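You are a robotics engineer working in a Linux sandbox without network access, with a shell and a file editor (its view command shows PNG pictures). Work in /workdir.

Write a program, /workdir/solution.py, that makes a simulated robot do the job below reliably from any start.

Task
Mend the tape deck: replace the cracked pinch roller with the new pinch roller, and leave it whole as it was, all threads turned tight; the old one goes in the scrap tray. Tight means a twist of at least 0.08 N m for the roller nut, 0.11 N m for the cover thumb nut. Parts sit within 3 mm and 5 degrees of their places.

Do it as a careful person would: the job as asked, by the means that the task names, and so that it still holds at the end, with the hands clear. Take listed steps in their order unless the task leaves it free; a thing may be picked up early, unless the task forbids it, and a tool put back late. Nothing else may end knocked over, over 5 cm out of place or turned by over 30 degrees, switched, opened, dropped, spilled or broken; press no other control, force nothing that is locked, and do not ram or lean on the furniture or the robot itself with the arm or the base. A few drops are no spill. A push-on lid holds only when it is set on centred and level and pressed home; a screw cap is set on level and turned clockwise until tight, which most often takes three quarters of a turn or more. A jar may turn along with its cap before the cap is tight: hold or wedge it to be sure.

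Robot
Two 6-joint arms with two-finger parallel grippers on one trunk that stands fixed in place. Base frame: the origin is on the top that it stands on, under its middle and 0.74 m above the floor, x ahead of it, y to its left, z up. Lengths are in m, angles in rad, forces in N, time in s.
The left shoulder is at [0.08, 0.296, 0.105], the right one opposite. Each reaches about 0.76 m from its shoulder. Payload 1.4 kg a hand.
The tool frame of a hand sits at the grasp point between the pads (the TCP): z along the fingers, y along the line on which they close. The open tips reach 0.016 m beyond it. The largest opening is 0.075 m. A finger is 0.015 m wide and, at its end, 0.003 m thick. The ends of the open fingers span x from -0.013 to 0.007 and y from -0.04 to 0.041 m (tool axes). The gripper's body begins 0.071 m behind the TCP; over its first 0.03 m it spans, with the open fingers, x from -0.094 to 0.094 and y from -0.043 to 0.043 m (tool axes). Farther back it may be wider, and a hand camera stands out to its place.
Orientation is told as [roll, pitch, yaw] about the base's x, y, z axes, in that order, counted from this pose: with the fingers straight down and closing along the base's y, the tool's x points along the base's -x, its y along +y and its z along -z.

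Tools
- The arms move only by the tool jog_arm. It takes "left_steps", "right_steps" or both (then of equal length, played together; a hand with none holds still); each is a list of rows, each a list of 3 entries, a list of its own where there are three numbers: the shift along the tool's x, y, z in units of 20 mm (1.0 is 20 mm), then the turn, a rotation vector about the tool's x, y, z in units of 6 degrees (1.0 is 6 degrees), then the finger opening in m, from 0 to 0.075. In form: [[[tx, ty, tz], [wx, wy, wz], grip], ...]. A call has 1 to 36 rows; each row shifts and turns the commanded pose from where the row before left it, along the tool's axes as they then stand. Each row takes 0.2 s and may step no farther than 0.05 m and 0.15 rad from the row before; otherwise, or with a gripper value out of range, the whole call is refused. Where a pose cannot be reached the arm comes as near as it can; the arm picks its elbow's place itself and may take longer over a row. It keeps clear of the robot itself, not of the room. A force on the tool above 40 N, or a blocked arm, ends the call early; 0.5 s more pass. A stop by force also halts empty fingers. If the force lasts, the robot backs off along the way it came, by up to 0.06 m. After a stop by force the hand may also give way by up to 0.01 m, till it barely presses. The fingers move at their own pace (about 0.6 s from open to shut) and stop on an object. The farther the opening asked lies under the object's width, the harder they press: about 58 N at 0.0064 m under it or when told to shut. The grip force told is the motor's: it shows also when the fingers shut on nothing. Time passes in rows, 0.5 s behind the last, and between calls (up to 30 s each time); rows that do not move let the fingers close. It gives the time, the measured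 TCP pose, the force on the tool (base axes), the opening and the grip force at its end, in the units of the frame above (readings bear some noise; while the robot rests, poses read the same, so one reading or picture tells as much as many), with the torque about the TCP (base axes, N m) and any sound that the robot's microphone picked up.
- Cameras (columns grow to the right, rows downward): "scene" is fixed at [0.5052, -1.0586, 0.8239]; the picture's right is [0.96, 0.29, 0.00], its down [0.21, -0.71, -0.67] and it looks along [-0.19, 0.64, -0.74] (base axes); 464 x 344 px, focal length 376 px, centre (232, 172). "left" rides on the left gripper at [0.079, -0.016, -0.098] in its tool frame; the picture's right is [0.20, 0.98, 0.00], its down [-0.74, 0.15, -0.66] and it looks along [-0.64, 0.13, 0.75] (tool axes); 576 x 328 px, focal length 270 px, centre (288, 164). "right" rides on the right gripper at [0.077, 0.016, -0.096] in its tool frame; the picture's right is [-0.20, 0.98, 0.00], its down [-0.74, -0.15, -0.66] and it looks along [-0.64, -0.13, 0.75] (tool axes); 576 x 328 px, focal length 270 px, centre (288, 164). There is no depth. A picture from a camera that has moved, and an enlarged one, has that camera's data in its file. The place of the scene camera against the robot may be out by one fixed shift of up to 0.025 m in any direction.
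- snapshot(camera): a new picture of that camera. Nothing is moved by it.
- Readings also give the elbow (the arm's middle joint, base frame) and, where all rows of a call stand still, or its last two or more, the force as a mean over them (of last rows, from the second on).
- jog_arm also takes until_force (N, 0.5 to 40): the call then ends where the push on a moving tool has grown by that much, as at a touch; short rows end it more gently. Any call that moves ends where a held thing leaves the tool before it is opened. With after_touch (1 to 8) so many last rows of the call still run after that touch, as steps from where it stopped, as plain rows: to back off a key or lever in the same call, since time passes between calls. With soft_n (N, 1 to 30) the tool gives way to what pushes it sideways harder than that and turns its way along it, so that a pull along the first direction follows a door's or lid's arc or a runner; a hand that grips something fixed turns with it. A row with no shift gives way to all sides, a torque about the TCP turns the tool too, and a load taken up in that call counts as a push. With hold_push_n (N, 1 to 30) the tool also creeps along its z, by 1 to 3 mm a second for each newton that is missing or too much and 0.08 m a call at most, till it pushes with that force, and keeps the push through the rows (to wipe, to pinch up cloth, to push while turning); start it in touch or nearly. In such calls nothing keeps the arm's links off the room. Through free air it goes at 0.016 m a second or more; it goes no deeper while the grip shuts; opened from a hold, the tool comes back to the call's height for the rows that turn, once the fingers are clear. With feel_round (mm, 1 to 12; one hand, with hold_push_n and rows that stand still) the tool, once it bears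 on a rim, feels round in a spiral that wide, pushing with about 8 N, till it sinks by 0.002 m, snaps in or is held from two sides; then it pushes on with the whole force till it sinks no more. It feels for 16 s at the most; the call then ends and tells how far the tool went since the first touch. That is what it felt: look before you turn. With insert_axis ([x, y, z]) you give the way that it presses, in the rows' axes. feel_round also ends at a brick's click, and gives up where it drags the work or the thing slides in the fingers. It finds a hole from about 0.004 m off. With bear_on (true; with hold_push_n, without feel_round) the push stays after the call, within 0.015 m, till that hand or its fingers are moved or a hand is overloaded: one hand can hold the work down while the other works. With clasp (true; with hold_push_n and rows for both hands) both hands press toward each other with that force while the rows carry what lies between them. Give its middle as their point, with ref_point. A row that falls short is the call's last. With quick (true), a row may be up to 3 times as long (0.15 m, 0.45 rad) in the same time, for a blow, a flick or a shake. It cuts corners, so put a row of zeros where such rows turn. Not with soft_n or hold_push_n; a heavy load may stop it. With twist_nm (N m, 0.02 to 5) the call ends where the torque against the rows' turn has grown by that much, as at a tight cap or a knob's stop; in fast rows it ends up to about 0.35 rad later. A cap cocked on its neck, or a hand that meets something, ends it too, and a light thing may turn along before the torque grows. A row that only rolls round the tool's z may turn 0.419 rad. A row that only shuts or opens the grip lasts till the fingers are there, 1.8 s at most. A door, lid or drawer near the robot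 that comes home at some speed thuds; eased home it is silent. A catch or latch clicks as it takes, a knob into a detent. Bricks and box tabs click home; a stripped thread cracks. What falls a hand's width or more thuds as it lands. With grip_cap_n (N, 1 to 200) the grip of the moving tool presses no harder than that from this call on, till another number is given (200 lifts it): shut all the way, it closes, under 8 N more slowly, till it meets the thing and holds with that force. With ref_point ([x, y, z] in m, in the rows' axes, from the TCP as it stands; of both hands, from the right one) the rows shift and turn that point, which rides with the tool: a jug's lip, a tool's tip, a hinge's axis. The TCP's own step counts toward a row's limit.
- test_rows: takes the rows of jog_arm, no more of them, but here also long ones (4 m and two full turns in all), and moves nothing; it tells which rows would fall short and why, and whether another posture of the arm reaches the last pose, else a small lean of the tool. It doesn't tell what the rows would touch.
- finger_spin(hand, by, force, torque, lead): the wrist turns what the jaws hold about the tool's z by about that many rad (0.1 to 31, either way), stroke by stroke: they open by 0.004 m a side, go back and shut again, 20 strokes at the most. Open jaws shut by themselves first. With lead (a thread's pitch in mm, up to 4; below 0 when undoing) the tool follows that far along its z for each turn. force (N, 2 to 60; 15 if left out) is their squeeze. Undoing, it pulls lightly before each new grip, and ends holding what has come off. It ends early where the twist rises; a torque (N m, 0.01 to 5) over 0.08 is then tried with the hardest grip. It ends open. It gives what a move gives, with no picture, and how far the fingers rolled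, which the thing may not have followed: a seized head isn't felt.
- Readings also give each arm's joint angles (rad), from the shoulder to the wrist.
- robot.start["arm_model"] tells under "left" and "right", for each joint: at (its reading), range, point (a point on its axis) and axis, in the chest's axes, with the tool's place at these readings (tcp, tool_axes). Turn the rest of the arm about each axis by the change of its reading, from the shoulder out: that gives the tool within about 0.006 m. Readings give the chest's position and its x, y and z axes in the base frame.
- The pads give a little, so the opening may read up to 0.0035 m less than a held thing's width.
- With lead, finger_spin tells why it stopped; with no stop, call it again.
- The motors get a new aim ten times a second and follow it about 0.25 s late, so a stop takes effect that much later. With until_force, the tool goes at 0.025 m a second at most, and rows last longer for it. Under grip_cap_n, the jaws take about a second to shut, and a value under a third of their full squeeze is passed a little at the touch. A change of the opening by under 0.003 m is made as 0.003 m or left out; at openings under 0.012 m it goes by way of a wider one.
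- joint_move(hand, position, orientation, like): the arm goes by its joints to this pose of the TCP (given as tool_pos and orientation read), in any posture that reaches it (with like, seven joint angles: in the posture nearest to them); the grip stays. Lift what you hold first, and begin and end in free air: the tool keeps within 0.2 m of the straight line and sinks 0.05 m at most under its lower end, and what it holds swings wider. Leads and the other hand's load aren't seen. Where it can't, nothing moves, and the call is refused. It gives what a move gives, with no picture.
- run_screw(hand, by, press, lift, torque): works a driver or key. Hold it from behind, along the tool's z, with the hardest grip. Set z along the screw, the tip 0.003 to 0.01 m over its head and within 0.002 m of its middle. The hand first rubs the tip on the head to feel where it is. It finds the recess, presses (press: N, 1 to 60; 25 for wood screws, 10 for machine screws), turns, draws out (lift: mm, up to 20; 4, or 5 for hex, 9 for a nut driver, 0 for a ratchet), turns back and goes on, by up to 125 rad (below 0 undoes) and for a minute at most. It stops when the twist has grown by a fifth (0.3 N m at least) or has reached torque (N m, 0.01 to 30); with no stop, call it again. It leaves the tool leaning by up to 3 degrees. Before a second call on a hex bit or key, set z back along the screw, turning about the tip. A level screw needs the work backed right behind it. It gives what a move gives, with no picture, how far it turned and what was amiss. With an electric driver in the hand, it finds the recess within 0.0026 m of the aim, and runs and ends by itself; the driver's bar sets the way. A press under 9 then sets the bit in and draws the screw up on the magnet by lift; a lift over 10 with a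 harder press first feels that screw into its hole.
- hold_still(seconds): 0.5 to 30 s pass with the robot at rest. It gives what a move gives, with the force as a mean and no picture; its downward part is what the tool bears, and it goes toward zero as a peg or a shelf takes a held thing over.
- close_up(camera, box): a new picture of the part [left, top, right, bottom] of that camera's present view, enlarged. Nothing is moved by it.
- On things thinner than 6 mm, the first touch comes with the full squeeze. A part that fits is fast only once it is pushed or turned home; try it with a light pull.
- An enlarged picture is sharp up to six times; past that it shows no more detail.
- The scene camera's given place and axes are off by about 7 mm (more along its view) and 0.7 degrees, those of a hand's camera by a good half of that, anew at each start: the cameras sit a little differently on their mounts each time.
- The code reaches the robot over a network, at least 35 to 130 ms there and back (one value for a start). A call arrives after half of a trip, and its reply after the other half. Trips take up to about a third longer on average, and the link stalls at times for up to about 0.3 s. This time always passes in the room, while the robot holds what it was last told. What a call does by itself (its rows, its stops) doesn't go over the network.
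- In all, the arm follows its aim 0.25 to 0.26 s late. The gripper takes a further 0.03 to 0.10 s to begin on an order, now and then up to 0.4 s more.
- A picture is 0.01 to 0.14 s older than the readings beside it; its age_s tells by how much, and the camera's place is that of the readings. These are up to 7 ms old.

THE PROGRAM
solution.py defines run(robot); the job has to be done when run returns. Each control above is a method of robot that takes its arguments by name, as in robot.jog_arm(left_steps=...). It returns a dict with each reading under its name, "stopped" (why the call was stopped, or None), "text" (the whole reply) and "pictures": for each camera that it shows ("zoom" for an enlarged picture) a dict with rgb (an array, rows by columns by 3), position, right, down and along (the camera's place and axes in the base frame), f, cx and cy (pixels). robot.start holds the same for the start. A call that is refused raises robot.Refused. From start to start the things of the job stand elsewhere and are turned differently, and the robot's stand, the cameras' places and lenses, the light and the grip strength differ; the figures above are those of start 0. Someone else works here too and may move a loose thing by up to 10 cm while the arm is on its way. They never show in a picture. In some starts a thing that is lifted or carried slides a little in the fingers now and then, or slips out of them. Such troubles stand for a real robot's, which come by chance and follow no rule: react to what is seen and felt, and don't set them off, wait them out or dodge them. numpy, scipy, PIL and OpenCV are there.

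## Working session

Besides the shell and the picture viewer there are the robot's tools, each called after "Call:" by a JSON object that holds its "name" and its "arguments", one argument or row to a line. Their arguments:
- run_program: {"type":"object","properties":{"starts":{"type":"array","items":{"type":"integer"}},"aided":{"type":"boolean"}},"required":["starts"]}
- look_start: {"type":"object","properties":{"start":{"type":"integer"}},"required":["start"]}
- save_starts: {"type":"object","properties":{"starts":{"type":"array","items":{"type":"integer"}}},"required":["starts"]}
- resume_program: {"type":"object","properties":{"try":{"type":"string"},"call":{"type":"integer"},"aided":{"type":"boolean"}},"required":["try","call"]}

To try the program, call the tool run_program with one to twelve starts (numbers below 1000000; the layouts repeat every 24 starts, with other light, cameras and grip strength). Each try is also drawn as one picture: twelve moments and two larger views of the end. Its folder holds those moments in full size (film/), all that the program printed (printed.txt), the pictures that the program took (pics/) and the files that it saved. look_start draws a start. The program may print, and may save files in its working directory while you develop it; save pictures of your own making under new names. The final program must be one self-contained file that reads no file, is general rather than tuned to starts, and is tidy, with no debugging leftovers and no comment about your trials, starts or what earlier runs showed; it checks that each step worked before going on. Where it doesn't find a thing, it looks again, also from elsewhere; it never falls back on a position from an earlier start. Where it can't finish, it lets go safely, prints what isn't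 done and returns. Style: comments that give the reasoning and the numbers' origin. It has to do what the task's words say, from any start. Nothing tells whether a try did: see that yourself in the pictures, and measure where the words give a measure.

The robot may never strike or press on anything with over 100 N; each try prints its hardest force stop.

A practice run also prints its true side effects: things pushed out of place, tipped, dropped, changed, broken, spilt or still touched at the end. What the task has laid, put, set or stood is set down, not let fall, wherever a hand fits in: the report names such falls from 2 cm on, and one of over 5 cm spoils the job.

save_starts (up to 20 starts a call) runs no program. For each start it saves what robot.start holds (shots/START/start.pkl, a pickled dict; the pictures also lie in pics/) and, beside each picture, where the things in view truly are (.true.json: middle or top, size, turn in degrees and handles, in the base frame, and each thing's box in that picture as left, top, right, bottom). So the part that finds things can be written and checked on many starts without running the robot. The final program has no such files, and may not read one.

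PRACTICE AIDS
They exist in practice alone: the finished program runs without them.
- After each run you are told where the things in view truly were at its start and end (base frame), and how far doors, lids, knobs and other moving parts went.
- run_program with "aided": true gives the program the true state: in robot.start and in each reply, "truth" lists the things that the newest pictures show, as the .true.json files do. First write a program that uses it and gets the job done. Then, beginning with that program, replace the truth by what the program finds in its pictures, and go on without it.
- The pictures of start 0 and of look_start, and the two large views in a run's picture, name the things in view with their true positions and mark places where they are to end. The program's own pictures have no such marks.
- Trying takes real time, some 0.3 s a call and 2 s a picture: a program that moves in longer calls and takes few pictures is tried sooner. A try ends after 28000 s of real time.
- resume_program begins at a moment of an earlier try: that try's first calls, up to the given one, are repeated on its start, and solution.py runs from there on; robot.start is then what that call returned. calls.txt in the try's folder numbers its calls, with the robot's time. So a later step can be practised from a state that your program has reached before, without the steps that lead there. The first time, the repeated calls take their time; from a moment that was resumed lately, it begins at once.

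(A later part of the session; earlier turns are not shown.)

```bash
cd /workdir && ls && wc -l src/*.py dev/*.py
```

```text
__pycache__
dev
pics
runs
shots
solution.py
src
start0
tmp
  165 src/10_geometry.py
  193 src/20_edges.py
  137 src/30_shapes.py
  219 src/40_arm.py
  180 src/50_eyes.py
  470 src/60_job.py
   58 src/65_steps.py
   16 dev/e1.py
   12 dev/e10.py
    2 dev/e11.py
    8 dev/e12.py
    9 dev/e13.py
   22 dev/e14.py
   12 dev/e2.py
   21 dev/e3.py
   17 dev/e4.py
   20 dev/e5.py
   58 dev/e6.py
   18 dev/e7.py
   16 dev/e8.py
    9 dev/e9.py
   53 dev/harness.py
   72 dev/xlib.py
 1787 total
```

```bash
cd /workdir && cat src/0*.py src/10_geometry.py src/20_edges.py
```

```text
import cv2
import numpy as np
from scipy.optimize import least_squares
from scipy.spatial import ConvexHull
from scipy.spatial.transform import Rotation

MM = 1e-3
DEG = np.pi / 180
WIDE = 0.075        # the gripper's largest opening


class Failure(Exception):
    """A step did not work and cannot be repaired."""


# ---------------------------------------------------------------- geometry

def wrapped(angle):
    return (angle + np.pi) % (2 * np.pi) - np.pi


def ramp(total, step):
    """Stations up to the total, at most a step apart, and closer at the start and the end."""
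    count = int(abs(total) / step) + 3
    steps = np.minimum(np.minimum(np.arange(1, count + 1), np.arange(count, 0, -1)), 3)
    return total * np.cumsum(steps) / steps.sum()


def turn(vector):
    return Rotation.from_rotvec(vector).as_matrix()


def turn_vector(matrix):
    return Rotation.from_matrix(matrix[:3, :3]).as_rotvec()


def frame(point=(0, 0, 0), axes=None):
    result = np.eye(4)
    result[:3, 3] = point
    if axes is not None:
        result[:3, :3] = axes
    return result


def inverse(pose):
    return frame(-pose[:3, :3].T @ pose[:3, 3], pose[:3, :3].T)


def apply(pose, points):
    return np.asarray(points) @ pose[:3, :3].T + pose[:3, 3]


def nudged(pose, step):
    """The pose shifted by step[:3] and turned about its own origin by step[3:]."""
    return frame(pose[:3, 3] + step[:3], turn(step[3:]) @ pose[:3, :3])


def difference(pose, other):
    """The step that nudges other to pose."""
    return np.r_[pose[:3, 3] - other[:3, 3], turn_vector(pose[:3, :3] @ other[:3, :3].T)]


FINGERS_DOWN = np.diag([-1.0, 1.0, -1.0])


def upright(point, yaw):
    """A tool pose with the fingers straight down; the hand camera looks along yaw."""
    return frame(point, turn([0, 0, yaw]) @ FINGERS_DOWN)


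def yaw_of(tool):
    return np.arctan2(-tool[1, 0], -tool[0, 0])


def lean_of(tool):
    return np.arccos(min(-tool[2, 2], 1))


def level(point, yaw=0.0):
    """The pose of a thing that stands level."""
    return frame(point, turn([0, 0, yaw]))


def heading(pose):
    return np.arctan2(pose[1, 0], pose[0, 0])


def raised(pose, height):
    return frame(pose[:3, 3] + [0, 0, height], pose[:3, :3])


def backed(tool, distance):
    """The tool drawn back along its fingers."""
    return tool @ frame((0, 0, -distance))


class Solid:
    """A convex body, given by its corners."""

    def __init__(self, corners):
        self.corners, self.faces = corners, ConvexHull(corners).equations

    def beyond(self, points):
        return (points @ self.faces[:, :3].T + self.faces[:, 3]).min(0).max()

    def gap(self, pose, other):
        """At least this much room lies between this body, set at the pose, and the other."""
        return max(other.beyond(apply(pose, self.corners)), self.beyond(apply(inverse(pose), other.corners)))


def read_pose(reading):
    axes = Rotation.from_euler('xyz', reading['right_orientation']).as_matrix()
    return frame(reading['right_tool_pos'], axes @ FINGERS_DOWN)


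class Kinematics:
    """The right arm's six joints (the model's third entry is a fixed dummy)."""
    JOINTS = [0, 1, 3, 4, 5, 6]

    def __init__(self, start):
        model = start['arm_model']['right']
        chest = frame(start['chest position'], np.array(start['chest axes']).T)
        self.at = np.array(model['at'])[self.JOINTS]
        self.low, self.high = np.array(model['range'])[self.JOINTS].T
        self.points = apply(chest, np.array(model['point'])[self.JOINTS])
        axes = np.array(model['axis'])[self.JOINTS] @ chest[:3, :3].T
        self.axes = axes / np.linalg.norm(axes, axis=1, keepdims=True)
        tool_axes = Rotation.from_matrix(np.array(model['tool_axes']).T).as_matrix()
        self.tool = chest @ frame(model['tcp'], tool_axes)

    def forward(self, joints):
        """The tool's pose and the Jacobian of its shift and turn."""
        chain, points, axes = np.eye(4), [], []
        for point, axis, r in zip(self.points, self.axes, turn(self.axes * (joints - self.at)[:, None])):
            points.append(apply(chain, point))
            axes.append(chain[:3, :3] @ axis)
            chain = chain @ frame(point - r @ point, r)
        tool = chain @ self.tool
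        return tool, np.c_[np.cross(axes, tool[:3, 3] - points), axes].T

    def pose(self, joints):
        return self.forward(joints)[0]

    def solve(self, target, joints, low, high):
        """Joints within low..high for the target; out of reach, the tool leans but keeps its place."""
        weight = np.array([1, 1, 1, 0.01, 0.01, 0.01])
        joints = np.clip(joints, low, high)
        for _ in range(40):
            tool, jacobian = self.forward(joints)
            error, jacobian = weight * difference(target, tool), weight[:, None] * jacobian
            free = np.ones(6, bool)
            for _ in range(3):
                step = np.zeros(6)
                part = jacobian[:, free]
                step[free] = np.linalg.solve(part.T @ part + 1e-8 * np.eye(free.sum()), part.T @ error)
                blocked = ((joints <= low) & (step < 0)) | ((joints >= high) & (step > 0))
                if not blocked.any():
                    break
                free &= ~blocked
            size = np.abs(step).max()
            joints = np.clip(joints + step * min(1, 0.3 / max(size, 1e-9)), low, high)
            if size < 1e-5:
                break
        return joints


# ---------------------------------------------------------------- fitting outlines to pictures
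# An outline is an array with a row per sample: point, tangent, outward direction and
# polarity (+1: brighter outside, -1: darker outside, 0: either).

def line(a, b, outward, count, polarity):
    a, b = np.array(a) * MM, np.array(b) * MM
    share = 0.03 + 0.94 * (np.arange(count) + 0.5) / count
    fixed = np.r_[(b - a) / np.linalg.norm(b - a), outward, polarity]
    return np.c_[a + share[:, None] * (b - a), np.tile(fixed, (count, 1))]


def circle(centre, radius, count, polarity):
    angle = (np.arange(count) + 0.5) * 2 * np.pi / count
    out = np.c_[np.cos(angle), np.sin(angle), 0 * angle]
    return np.c_[(np.array(centre) + radius * out) * MM, np.cross([0, 0, 1], out), out, np.full(count, polarity)]


def rectangle(x0, x1, y0, y1, z, spacing, polarity):
    nx, ny = int((x1 - x0) / spacing), int((y1 - y0) / spacing)
    return np.vstack([line((x0, y0, z), (x1, y0, z), (0, -1, 0), nx, polarity),
                      line((x0, y1, z), (x1, y1, z), (0, 1, 0), nx, polarity),
                      line((x0, y0, z), (x0, y1, z), (-1, 0, 0), ny, polarity),
                      line((x1, y0, z), (x1, y1, z), (1, 0, 0), ny, polarity)])


def facing(outline, eye):
    """Which samples lie on a side that is turned towards the eye."""
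    return np.sum(outline[:, 6:9] * (eye - outline[:, :3]), axis=1) > 0


def box(x0, x1, y0, y1, z0, z1):
    return np.array([(x, y, z) for x in (x0, x1) for y in (y0, y1) for z in (z0, z1)]) * MM


def drum(x, y, radius, z0, z1):
    return np.vstack([circle((x, y, z), radius, 12, 0)[:, :3] for z in (z0, z1)])


class Picture:
    """A picture with its lens. A view is the pose of some thing in the camera's axes."""

    def __init__(self, data):
        self.rgb = data['rgb']
        self.size = np.array(self.rgb.shape[1::-1])
        self.focal = data['f']
        self.centre = np.array([data['cx'], data['cy']]) - 0.5      # pixel centres are whole numbers here
        axes = np.array([data['right'], data['down'], data['along']]).T
        self.camera = frame(data['position'], Rotation.from_matrix(axes).as_matrix())
        # A lens blurs light, not grey values: edges lie true only once the gamma is undone.
        self.light = cv2.GaussianBlur((self.rgb.astype(np.float32) / 255) ** 2.2, (0, 0), 0.7)

    def project(self, view, points):
        seen = apply(view, points)
        return self.focal * seen[..., :2] / np.maximum(seen[..., 2:], 0.005) + self.centre

    def on_plane(self, view, pixel, height):
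        """Where the pixel's ray meets the plane z = height of the viewed frame."""
        camera = inverse(view)
        ray = camera[:3, :3] @ np.r_[(np.asarray(pixel) - self.centre) / self.focal, 1]
        return camera[:3, 3] + ray * (height - camera[2, 3]) / ray[2]

    def mask(self, view, solids, margin=3):
        """The pixels that convex solids (arrays of corners) cover."""
        covered = np.zeros(self.rgb.shape[:2], np.uint8)
        for corners in solids:
            if apply(view, corners)[:, 2].min() > 0.005:
                hull = cv2.convexHull(np.round(self.project(view, corners)).astype(np.int32))
                cv2.fillConvexPoly(covered, hull, 1)
                cv2.polylines(covered, [hull], True, 1, 2 * margin)
        return covered > 0

    def shows(self, view, points, hidden=None):
        pixels = np.round(self.project(view, points)).astype(int)
        inside = np.all((pixels > 3) & (pixels < self.size - 4), axis=1) & (apply(view, points)[:, 2] > 0.02)
        if hidden is not None:
            inside[inside] = ~hidden[pixels[inside, 1], pixels[inside, 0]]
        return inside

    def normals(self, view, outline):
        """The samples' pixels and their outward normals in the picture."""
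        pixels = self.project(view, outline[:, :3])
        along = self.project(view, outline[:, :3] + 1e-4 * outline[:, 3:6]) - pixels
        out = self.project(view, outline[:, :3] + 1e-4 * outline[:, 6:9]) - pixels
        normals = along[:, ::-1] * [1, -1] / (np.linalg.norm(along, axis=1, keepdims=True) + 1e-12)
        return pixels, normals * np.where(np.sum(normals * out, axis=1) < 0, -1, 1)[:, None]

    def sample(self, image, pixels):
        pixels = pixels.astype(np.float32)
        return cv2.remap(image, pixels[..., 0], pixels[..., 1], cv2.INTER_LINEAR, borderMode=cv2.BORDER_REPLICATE)

    def edges(self, pixels, normals, polarity, reach):
        """Offset along each normal to the best edge within reach, and its contrast in grey values."""
        offsets = np.arange(-reach - 1.5, reach + 1.51, 0.5)
        grid = pixels[:, None] + offsets[None, :, None] * normals[:, None]
        side = (normals[:, ::-1] * [1, -1])[:, None]
        profile = sum(self.sample(self.light, grid + k * side) for k in (-1.5, 0, 1.5)) / 3
        rise, offsets = profile[:, 4:] - profile[:, :-4], offsets[2:-2]
        slope = np.where(polarity[:, None] * rise.sum(2) < 0, 0, np.linalg.norm(rise, axis=2))
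        brightness = (profile[:, 4:] + profile[:, :-4]).mean(2) / 2 + 0.01
        contrast = (slope * 255 / 2.2 * brightness ** (1 / 2.2 - 1))[:, 1:-1]
        contrast *= (slope[:, 1:-1] >= slope[:, :-2]) & (slope[:, 1:-1] >= slope[:, 2:])
        best = np.argmax(contrast * (1 - 0.5 * (offsets[1:-1] / (reach + 1)) ** 2), axis=1)
        rows = np.arange(len(best))
        a, b, c = (slope[rows, best + k] for k in range(3))
        peak = np.clip(0.5 * (a - c) / np.minimum(a - 2 * b + c, -1e-9), -1, 1)
        return offsets[best + 1] + 0.5 * peak, contrast[rows, best]


class Fit:
    """Moves a body, by edges in a picture, from a guessed pose to its true one.

    world is the view of the frame in which the pose counts; outline(view) gives the body's
    visible samples; spread is how far the guess may be out (x, y, z and three turns).
    """

    def __init__(self, picture, world, guess, outline, spread, reaches, least_contrast=10):
        self.pose, self.share, self.count = guess, 0.0, 0
        prior = np.diag(1 / np.asarray(spread, float) ** 2)
        self.information = np.zeros((6, 6))
        for reach in reaches:
            samples = outline(world @ self.pose)
            if len(samples) < 6:
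                self.share, self.count = 0.0, 0
                return
            pixels, normals = picture.normals(world @ self.pose, samples)
            offsets, contrast = picture.edges(pixels, normals, samples[:, 9], reach)
            found = contrast > least_contrast
            goals, normals, points = (pixels + offsets[:, None] * normals)[found], normals[found], samples[found, :3]
            scale = max(reach / 5, 0.3)
            for _ in range(5):
                seen = apply(world @ self.pose, points)
                misses = np.sum((goals - picture.project(world @ self.pose, points)) * normals, axis=1)
                pull = np.c_[normals, -np.sum(normals * seen[:, :2], axis=1) / seen[:, 2]]
                pull = (pull * picture.focal / seen[:, 2:]) @ world[:3, :3]
                jacobian = np.c_[pull, np.cross(points @ self.pose[:3, :3].T, pull)]
                # Cauchy weights; neighbouring samples err alike, so each counts for a quarter.
                weighted = jacobian.T / (4 * (scale ** 2 + misses ** 2))
                self.information = weighted @ jacobian
                step = np.linalg.solve(self.information + prior,
                                       weighted @ misses - prior @ difference(self.pose, guess))
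                self.pose = nudged(self.pose, step)
            self.count = int(np.sum(np.abs(misses) < 2.5 * scale))
            self.share = self.count / len(samples)


class TopView:
    """A picture redrawn as seen from above, on the level plane through centre, for searching."""

    def __init__(self, picture, view, centre, reach, cell, hidden=None):
        steps = np.arange(-reach, reach + cell / 2, cell)
        self.cell = cell
        self.points = centre + np.stack(np.meshgrid(steps, steps, [0]), -1)[:, :, 0]
        seen = picture.shows(view, self.points.reshape(-1, 3), hidden).reshape(self.points.shape[:2])
        self.seen = cv2.erode(seen.astype(np.uint8), np.ones((3, 3), np.uint8)) > 0
        pixels_a_cell = cell * picture.focal / np.linalg.norm(apply(view, centre))
        smooth = cv2.GaussianBlur(picture.rgb.astype(np.float32), (0, 0), max(0.4 * pixels_a_cell, 0.4))
        self.colour = picture.sample(smooth, picture.project(view, self.points))

    def edge_maps(self):
        """The edges' direction as a doubled angle, of about unit length wherever the colour changes."""
        colour = cv2.GaussianBlur(np.log(self.colour + 20), (0, 0), 0.8)
        dy, dx = np.gradient(colour, axis=(0, 1))
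        scale = self.seen / (np.sum(dx * dx + dy * dy, axis=2) + 0.001)
        return np.dstack([np.sum(dx * dx - dy * dy, axis=2) * scale, np.sum(2 * dx * dy, axis=2) * scale])

    def scores(self, maps, points, weights):
        """For each place, the mean of the maps at the points about it, times their weights."""
        cells = np.round(points[:, :2] / self.cell).astype(int)
        half = np.abs(cells).max()
        kernel = np.zeros((2 * half + 1, 2 * half + 1, maps.shape[2]), np.float32)
        np.add.at(kernel, (cells[:, 1] + half, cells[:, 0] + half), weights / len(points))
        return sum(cv2.filter2D(maps[..., k].astype(np.float32), -1, kernel[..., k], borderType=cv2.BORDER_CONSTANT)
                   for k in range(maps.shape[2]))

    def best(self, score_map, yaws, allowed=True):
        """The level pose, among the yaws and allowed places, where score_map(pose) is highest."""
        best = (-np.inf, None)
        for yaw in yaws:
            scores = np.where(allowed, score_map(level((0, 0, 0), yaw)), -1)
            if scores.max() > best[0]:
                best = (scores.max(), level(self.points.reshape(-1, 3)[scores.argmax()], yaw))
        return best

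    def find(self, outline, yaws=(0,), allowed=True):
        """The score, 1 at the most, and the pose at which an outline lies best on the edges."""
        maps = self.edge_maps()

        def score_map(pose):
            x, y, _ = apply(pose, outline[:, 6:9]).T
            return self.scores(maps, apply(pose, outline[:, :3]), np.c_[x * x - y * y, 2 * x * y])

        return self.best(score_map, yaws, allowed)cat: 'src/0*.py': No such file or directory
```

```bash
cd /workdir && cat src/30_shapes.py src/40_arm.py
```

```text
# ---------------------------------------------------------------- shapes, in mm, measured from pictures
# Deck frame: the origin is on the table midway between the two cover studs, x runs along the
# cover from the supply side to the take-up side, y towards the reels, z up.

DECK_TOP = 68.5
REEL_TOP = 73.5
STUDS = (-70, 70)
SPINDLE = (20, -4)
COVER_FOOT = 69


def deck_outline(eye):
    parts = [rectangle(-78.2, 78.2, -36.2, 36.9, DECK_TOP + 0.2, 5, 1),         # the dark plate
             line((-169, -46.6, DECK_TOP), (169, -46.6, DECK_TOP), (0, -1, 0), 50, 0),
             line((-169, 221.7, DECK_TOP), (169, 221.7, DECK_TOP), (0, 1, 0), 50, 0)]
    for side in (-1, 1):
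        reel = circle((88 * side, 138, REEL_TOP), 43.55, 48, 1)
        reel[facing(reel, eye), 2] = DECK_TOP * MM      # its near side shows its foot
        parts += [reel, circle((140 * side, 30, 85.7), 11, 16, 0)]
        if side * eye[0] < 169 * MM:                    # a wooden cheek, seen from the inside
            parts += [line((169.15 * side, -46, DECK_TOP), (169.15 * side, 221, DECK_TOP), (side, 0, 0), 40, -1),
                      line((181.4 * side, -46, 69.85), (181.4 * side, 221, 69.85), (side, 0, 0), 40, 1)]
    return np.vstack(parts)


# The deck's plan, for searching, and what stands on it and can hide its edges.
DECK_PLAN = np.vstack([rectangle(-181.4, 181.4, -46.6, 221.7, 0, 8, 0),
                       circle((-88, 138, 0), 43.55, 48, 0), circle((88, 138, 0), 43.55, 48, 0)])
DECK_SOLID = box(-182, 182, -47, 222, 0, 70)
FIXTURES = [drum(-70, 0, 5, 68, 123), drum(70, 0, 5, 68, 123), box(-51, -19, 0, 18, 68, 89),
            drum(20, 17, 3, 68, 91), drum(20, -4, 3, 68, 103)]
# The knobs and the reels' hubs look much like loose rings.
KNOBS = [drum(x * side, y, 12, 68, top) for side in (-1, 1) for x, y, top in ((140, 30, 86), (88, 138, 88))]
# The hand also keeps off the reels, the keys along the front, and the leaflet that leans behind the deck.
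OBSTACLES = [DECK_SOLID, *FIXTURES, *KNOBS, drum(-88, 138, 45, 68, 74), drum(88, 138, 45, 68, 74),
             box(-170, 170, -62, -47, 0, 60),
             np.vstack([box(-330, 330, 250, 500, 0, 1), box(-330, 330, 330, 500, 269, 270)])]


class Part:
    """A loose part. Its frame lies in the middle of its underside, and its heading is the hand's yaw
    when gripped. place is its pose in the deck frame; while it is carried, held is its pose in the
    tool frame. home is where it belongs. Coming down there it meets its pin at the height tip,
    and at the height clear it is free to go sideways."""

    def __init__(self, name, home, tip, clear):
        self.name, self.home, self.tip, self.clear = name, np.array(home) * MM, tip * MM, clear * MM
        self.place, self.held = level(self.home), None

    def on_pin(self):
        return np.linalg.norm(self.place[:2, 3] - self.home[:2]) < 4 * MM


class Ring(Part):
    """A round part with a bore; radii are those of the circles on its top."""
    yaws = (0,)
    yaw_within = 4 * DEG
    grip_height = 18 * MM       # the fingertips, 16 mm beyond the TCP, stay 2 mm above the underside

    def __init__(self, name, radii, height, home, tip):
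        super().__init__(name, home, tip, tip + 6)
        self.width, self.height = 2 * radii[0] * MM, height * MM
        self.face = np.vstack([circle((0, 0, height), radius, int(4 * radius) + 12, 0) for radius in radii])
        self.solid = drum(0, 0, radii[0] + 0.5, 0, height)
        self.rest = self.home[2]

    def outline(self, eye):
        return self.face


class Nut(Ring):
    """A ring with a thread; set on its stud, it rests all its turns above its seat."""
    TURNS = 6

    def __init__(self, name, radii, height, home, tip, pitch):
        super().__init__(name, radii, height, home, tip)
        self.pitch = pitch * MM
        self.rest += self.TURNS * self.pitch


class Cover(Part):
    """The head cover. It is hollow: its top plate meets the studs' tips."""
    width, height, rest = 56 * MM, 41 * MM, COVER_FOOT * MM
    yaws = np.arange(0, 180, 2) * DEG
    yaw_within = 0.5 * DEG      # 0.6 mm at the studs
    grip_height = 22 * MM       # held low, so that the hand can lift it over the studs without leaning
    label, rim = rectangle(-52.1, 52.1, -12.2, 12.2, 42.1, 3, -1), rectangle(-86, 86, -28, 28, 41, 5, 0)
    face = np.vstack([label, rim])
    solid = box(-86, 86, -28, 28, 0, 42)

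    def __init__(self):
        super().__init__('head cover', (0, 0, COVER_FOOT), 85, 130)

    def outline(self, eye):
        holes = [circle((x, 0, 41), 3.5, 12, 0) for x in STUDS]
        return np.vstack([self.label, self.rim[~facing(self.rim, eye)], *holes])


# The scrap tray, 130 by 100 mm: points that are red, and a band round it that is not.
TRAY_FLOOR = 4 * MM
TRAY_INSIDE = np.stack(np.meshgrid(np.linspace(-60, 60, 16), np.linspace(-45, 45, 12), [0]), -1).reshape(-1, 3) * MM
TRAY_AROUND = np.vstack([rectangle(-65 - d, 65 + d, -50 - d, 50 + d, 0, 6, 0)[:, :3] for d in (10, 18)])

# A finger's outline in the tool frame, y counted from its inner face: the outer edge
# from the tip upwards, and the inner face's edge across the tip and up its far side.
FINGER_OUTER = np.array([(6.8, 2.76, 16.2), (6.86, 7.71, -12.0), (6.88, 23.29, -49.5)])
FINGER_INNER = np.array([(6.22, 0.07, 15.46), (-4.14, 0.07, 15.62), (-15.7, 0.07, 2.85), (-36.6, 0, -21.7)])
FINGER_ROOT = np.array([(8, 26, -58), (8, 0, -58), (-50, 0, -40)])


def finger_outline(opening):
    parts = []
    for side in (-1, 1):
        outer, inner = ((p + [0, opening / 2 / MM, 0]) * [1, side, 1] for p in (FINGER_OUTER, FINGER_INNER))
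        parts += [line(outer[0], outer[1], (0, side, 0), 20, 1), line(outer[1], outer[2], (0, side, 0), 16, 1)]
        if side < 0 or opening > 0.042:                 # else the camera is behind that inner face
            parts += [line(inner[0], inner[1], (0, -side, 0), 8, 1), line(inner[1], inner[2], (0, -side, 0), 14, 1)]
        parts.append(line(0.9 * outer[0] + 0.1 * inner[0], 0.4 * outer[0] + 0.6 * inner[0], (0.3, 0, 1), 3, 1))
    return np.vstack(parts)


def hand_solids(opening):
    solids = [box(-50, 12, -70, 70, -75, -57)]
    for side in (-1, 1):
        for corners in (np.vstack([FINGER_OUTER[:2], FINGER_INNER]),
                        np.vstack([FINGER_OUTER[1:], FINGER_INNER[2:], FINGER_ROOT])):
            solids.append((corners * MM + [0, opening / 2, 0]) * [1, side, 1])
    return solids



def hand_bodies(opening):
    """The fingers, the gripper's body, its camera and the wrist, for keeping them clear."""
    side = max(45, opening / 2 / MM + 26)
    return [*hand_solids(opening)[1:], box(-62, 10, -side, side, -75, -56), box(-94, 10, -45, 45, -101, -68),
            box(62, 96, 0, 32, -115, -80), drum(-44, 0, 45, -260, -100)]


# ---------------------------------------------------------------- the arm

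class Arm:
    """Moves the right hand to true poses, given in the deck frame.

    The motors' readings are out by a fixed angle at each joint. These angles and the deck's
    place are fitted to the hand poses seen in pictures; what is left over at the latest
    picture is added as a local correction.
    """
    ROW = 0.2
    # The soft wrist joints follow their command this much later than the big ones (s).
    DELAY = np.array([0, 0, 0, 0.14, 0.14, 0.14])
    STIFFNESS = np.array([80, 80, 80, 10, 10, 10])      # N m a radian, from pushes on the deck
    # Room at the joints' ends for the command to lead the joint; the elbow is never stretched.
    MARGIN = np.array([0.035, 0.035, 0.3, 0.035, 0.035, 0.035])

    def __init__(self, robot):
        self.robot = robot
        self.kinematics = Kinematics(robot.start)
        self.offsets = np.zeros(6)
        self.deck = np.eye(4)
        self.correction = np.zeros(6)
        self.sightings = []
        self.take(robot.start)
        self.command = self.joints.copy()
        self.goal = self.joints.copy()
        self.grip = min(self.opening, WIDE)
        self.adrift = False

    def take(self, reply):
        """Keeps a reply's readings. Angles read to 0.1 degree only, so the place is matched exactly."""
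        self.reading = reply
        self.opening = reply['right_width']
        rough = np.array(reply['right_joint angles'])[Kinematics.JOINTS]
        self.joints = self.kinematics.solve(read_pose(reply), rough, rough - 0.02, rough + 0.02)
        return reply

    def model(self, joints):
        return inverse(self.deck) @ self.kinematics.pose(joints + self.offsets)

    def pose(self, joints=None):
        return nudged(self.model(self.joints if joints is None else joints), self.correction)

    def joints_for(self, pose, near=None):
        low, high = self.kinematics.low + self.MARGIN, self.kinematics.high - self.MARGIN
        near = self.goal if near is None else near
        target = self.deck @ nudged(pose, -self.correction)
        shifted = self.kinematics.solve(target, near + self.offsets, low + self.offsets, high + self.offsets)
        return shifted - self.offsets

    def reached(self, pose):
        """The pose that the hand would truly take for this one."""
        point = pose[:3, 3]
        halfway = self.easy_yaw(point) + wrapped(yaw_of(pose) - self.easy_yaw(point)) / 2
        return self.pose(self.joints_for(pose, self.joints_for(upright(point, halfway))))

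    def shoulder(self):
        return apply(inverse(self.deck), self.kinematics.points[0])

    def easy_yaw(self, point):
        """The yaw at which the wrist's roll is in the middle of its range: away from the shoulder."""
        away = point - self.shoulder()
        return np.arctan2(away[1], away[0])

    def roll_range(self, point):
        """The lowest and highest yaw at which the hand can stand upright on the point."""
        ends = []
        for step in (-3 * DEG, 3 * DEG):
            yaw, joints = self.easy_yaw(point), self.goal
            while abs(yaw - self.easy_yaw(point)) < 130 * DEG:
                pose = upright(point, yaw + step)
                joints = self.joints_for(pose, joints)
                if abs(difference(self.pose(joints), pose)[5]) > 0.5 * DEG:
                    break
                yaw += step
            ends.append(yaw)
        return ends

    def friction(self):
        """How far each joint trails its command while it slides (rad), from ramps up and down.
        The shoulder's friction grows with its load, that is with the arm's reach."""
        reach = np.linalg.norm((self.pose(self.goal)[:3, 3] - self.shoulder())[:2])
        return np.array([7, 2.5 + 58 * reach, 15, 10.5, 11, 11]) * 1e-3

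    def learn(self, seen, refit):
        """Takes in the hand's true pose as a picture showed it."""
        if refit:
            self.sightings.append((self.joints, seen))
            start = self.deck

            def misses(x):
                deck = nudged(start, np.r_[x[6:9], 0, 0, x[9]])
                rows = [difference(deck @ pose, self.kinematics.pose(joints + x[:6]))
                        for joints, pose in self.sightings]
                # Good to 0.5 mm and 0.2 degrees; the big joints are seldom out by over a degree.
                return np.r_[(np.array(rows) / np.repeat([0.5 * MM, 0.2 * DEG], 3)).ravel(),
                             x[:6] / (np.array([1, 0.5, 0.5, 3, 3, 3]) * DEG)]

            x = least_squares(misses, np.r_[self.offsets, np.zeros(4)], x_scale=0.01, loss='soft_l1',
                              f_scale=2, max_nfev=8).x
            self.offsets, self.deck = x[:6], nudged(start, np.r_[x[6:9], 0, 0, x[9]])
        self.correction = difference(seen, self.model(self.joints))

    def rows(self, commands):
        """Joint commands as relative tool steps, and whether they need quick rows."""
        rows, last, longest = [], self.kinematics.pose(self.command), 0
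        for joints in commands:
            pose = self.kinematics.pose(joints)
            step = inverse(last) @ pose
            shift, spin = step[:3, 3], turn_vector(step)
            # A plain row may step 0.05 m and 0.15 rad, a quick one three times as far.
            length = max(np.linalg.norm(shift) / 0.049, np.linalg.norm(spin) / 0.148)
            parts = int(length / 3) + 1
            for k in range(parts):
                rows.append([(turn(-spin * k / parts) @ shift / parts / 0.02).tolist(),
                             (spin / parts / (6 * DEG)).tolist(), float(self.grip)])
            last, longest = pose, max(longest, length)
        return rows, longest > 1

    def allows(self, poses):
        """Whether the robot, which keeps well clear of its own body, would go through the poses."""
        rows, _ = self.rows(self.path(poses, 0.08, 0.42))
        return 'short by' not in self.robot.test_rows(right_steps=rows[:36])['text']

    def play(self, commands, **options):
        """Sends joint commands, one a row. Tells whether all were played."""
        commands = np.clip(commands, self.kinematics.low + 0.004, self.kinematics.high - 0.004)
        rows, quick = self.rows(commands)
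        self.command = commands[-1]
        if quick:
            options['quick'] = True
        for first in range(0, len(rows), 36):
            reply = self.take(self.robot.jog_arm(right_steps=rows[first:first + 36], **options))
            if reply['stopped'] or 'short by' in reply['text']:
                # The robot has put its command where the hand is, to within the friction.
                self.command, self.goal, self.adrift = self.joints.copy(), self.joints.copy(), True
                return False
        return True

    def regain(self):
        """After a stop, in free air: shaking brings the joints onto the robot's true command."""
        if self.adrift:
            self.adrift = False
            sizes = np.linspace(2.8, 1.4, 10) * (-1) ** np.arange(10)
            self.play([*(self.command + size * self.friction() for size in sizes), self.command])
            self.command, self.goal = self.joints.copy(), self.joints.copy()

    def path(self, poses, pace, spin):
        """Joints along straight lines through the poses, a row every pace (m) or spin (rad)."""
        stops = [self.pose(self.goal)]
        for pose in poses:
            rolls = [wrapped(yaw_of(p) - self.easy_yaw(p[:3, 3])) for p in (stops[-1], pose)]
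            if abs(rolls[1] - rolls[0]) > 140 * DEG:        # the short way round may lead past the roll's end
                middle = (stops[-1][:3, 3] + pose[:3, 3]) / 2
                stops.append(upright(middle, self.easy_yaw(middle) + np.mean(rolls)))
            stops.append(pose)
        joints, path = self.goal, []
        for last, pose in zip(stops, stops[1:]):
            step = difference(pose, last)
            count = int(max(np.linalg.norm(step[:3]) / pace, np.linalg.norm(step[3:]) / spin)) + 1
            for k in range(1, count + 1):
                joints = self.joints_for(nudged(last, step * k / count), joints)
                path.append(joints)

    def follow(self, path, dither=0.0, press=0.0, **options):
        """Runs along a joint path. Each command leads its joint by its friction and its delay.
        A dither, in units of the friction, keeps a part from jamming on its pin; press is a
        downward force (N) that the joints keep up on the way."""
        self.goal = path[-1]
        friction = self.friction()
        lead = np.clip(self.command - self.joints, -friction, friction)
        path = np.vstack([self.joints, path, path[-1], path[-1]])
        commands = []
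        for k in range(1, len(path) - 1):
            lead = np.clip(lead + friction * (path[k] - path[k - 1]) / 0.002, -friction, friction)
            speed = (path[k + 1] - path[k - 1]) / (2 * self.ROW)
            load = -press * self.kinematics.forward(path[k] + self.offsets)[1][2] / self.STIFFNESS
            commands.append(path[k] + lead + load + self.DELAY * speed + dither * friction * (-1) ** k)
        return self.play([*commands, self.goal], **options)

    def move(self, *poses, pace=0.025, spin=0.22, **options):
        return self.follow(self.path(poses, pace, spin), **options)

    def trim(self, target, held=np.eye(4), within=0.5 * MM, yaw_within=3 * DEG):
        """Brings the held frame onto the target's place and yaw, finer than friction lets a plain
        move: a pulse of one row slides a joint by a third of what it exceeds its friction by.
        Only shoulder and wrist are pulsed; what that tilts the hand is slight."""
        used, gain, last = [1, 3, 4, 5], np.ones(4), None
        for _ in range(10):
            pose = self.pose() @ held
            error = difference(target, pose)[[0, 1, 2, 5]]
            if np.linalg.norm(error[:2]) < within and abs(error[2]) < 1.5 * within and abs(error[3]) < yaw_within:
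                return True
            error[3] *= abs(error[3]) > yaw_within / 2
            effect = np.array([difference(self.pose(self.joints + 1e-3 * axis) @ held, pose)[[0, 1, 2, 5]] / 1e-3
                               for axis in np.eye(6)[used]]).T
            wanted = np.linalg.solve(effect, error)
            if last is not None:                            # pulse harder where little came of it
                gain = np.clip(gain * np.select([wanted * last > 0.7 * last ** 2, wanted * last < -0.3 * last ** 2],
                                                [1.15, 0.87], 1), 0.7, 1.7)
            last = wanted * (np.abs(wanted) > np.array([within / 0.3, within / 0.5, within / 0.5, yaw_within / 3]))
            pulse, self.goal = np.zeros(6), self.joints.copy()
            pulse[used] = gain * (1.35 * self.friction()[used] * np.sign(last) + np.clip(2.5 * last, -0.04, 0.04))
            self.goal[used] += last
            self.play([self.joints + pulse, self.goal])
        return False

    def sinking(self, depth):
        """The joints that lower the hand by the shoulder alone. The hand works at about the
        shoulder's height, so this is nearly straight down, and no other joint's friction errs."""
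        fall = (self.pose()[2, 3] - self.pose(self.joints + [0, 1e-3, 0, 0, 0, 0])[2, 3]) / 1e-3
        return self.joints + [0, depth / fall, 0, 0, 0, 0]

    def set_grip(self, opening, **options):
        self.grip = opening
        return self.play([self.command], **options)
```

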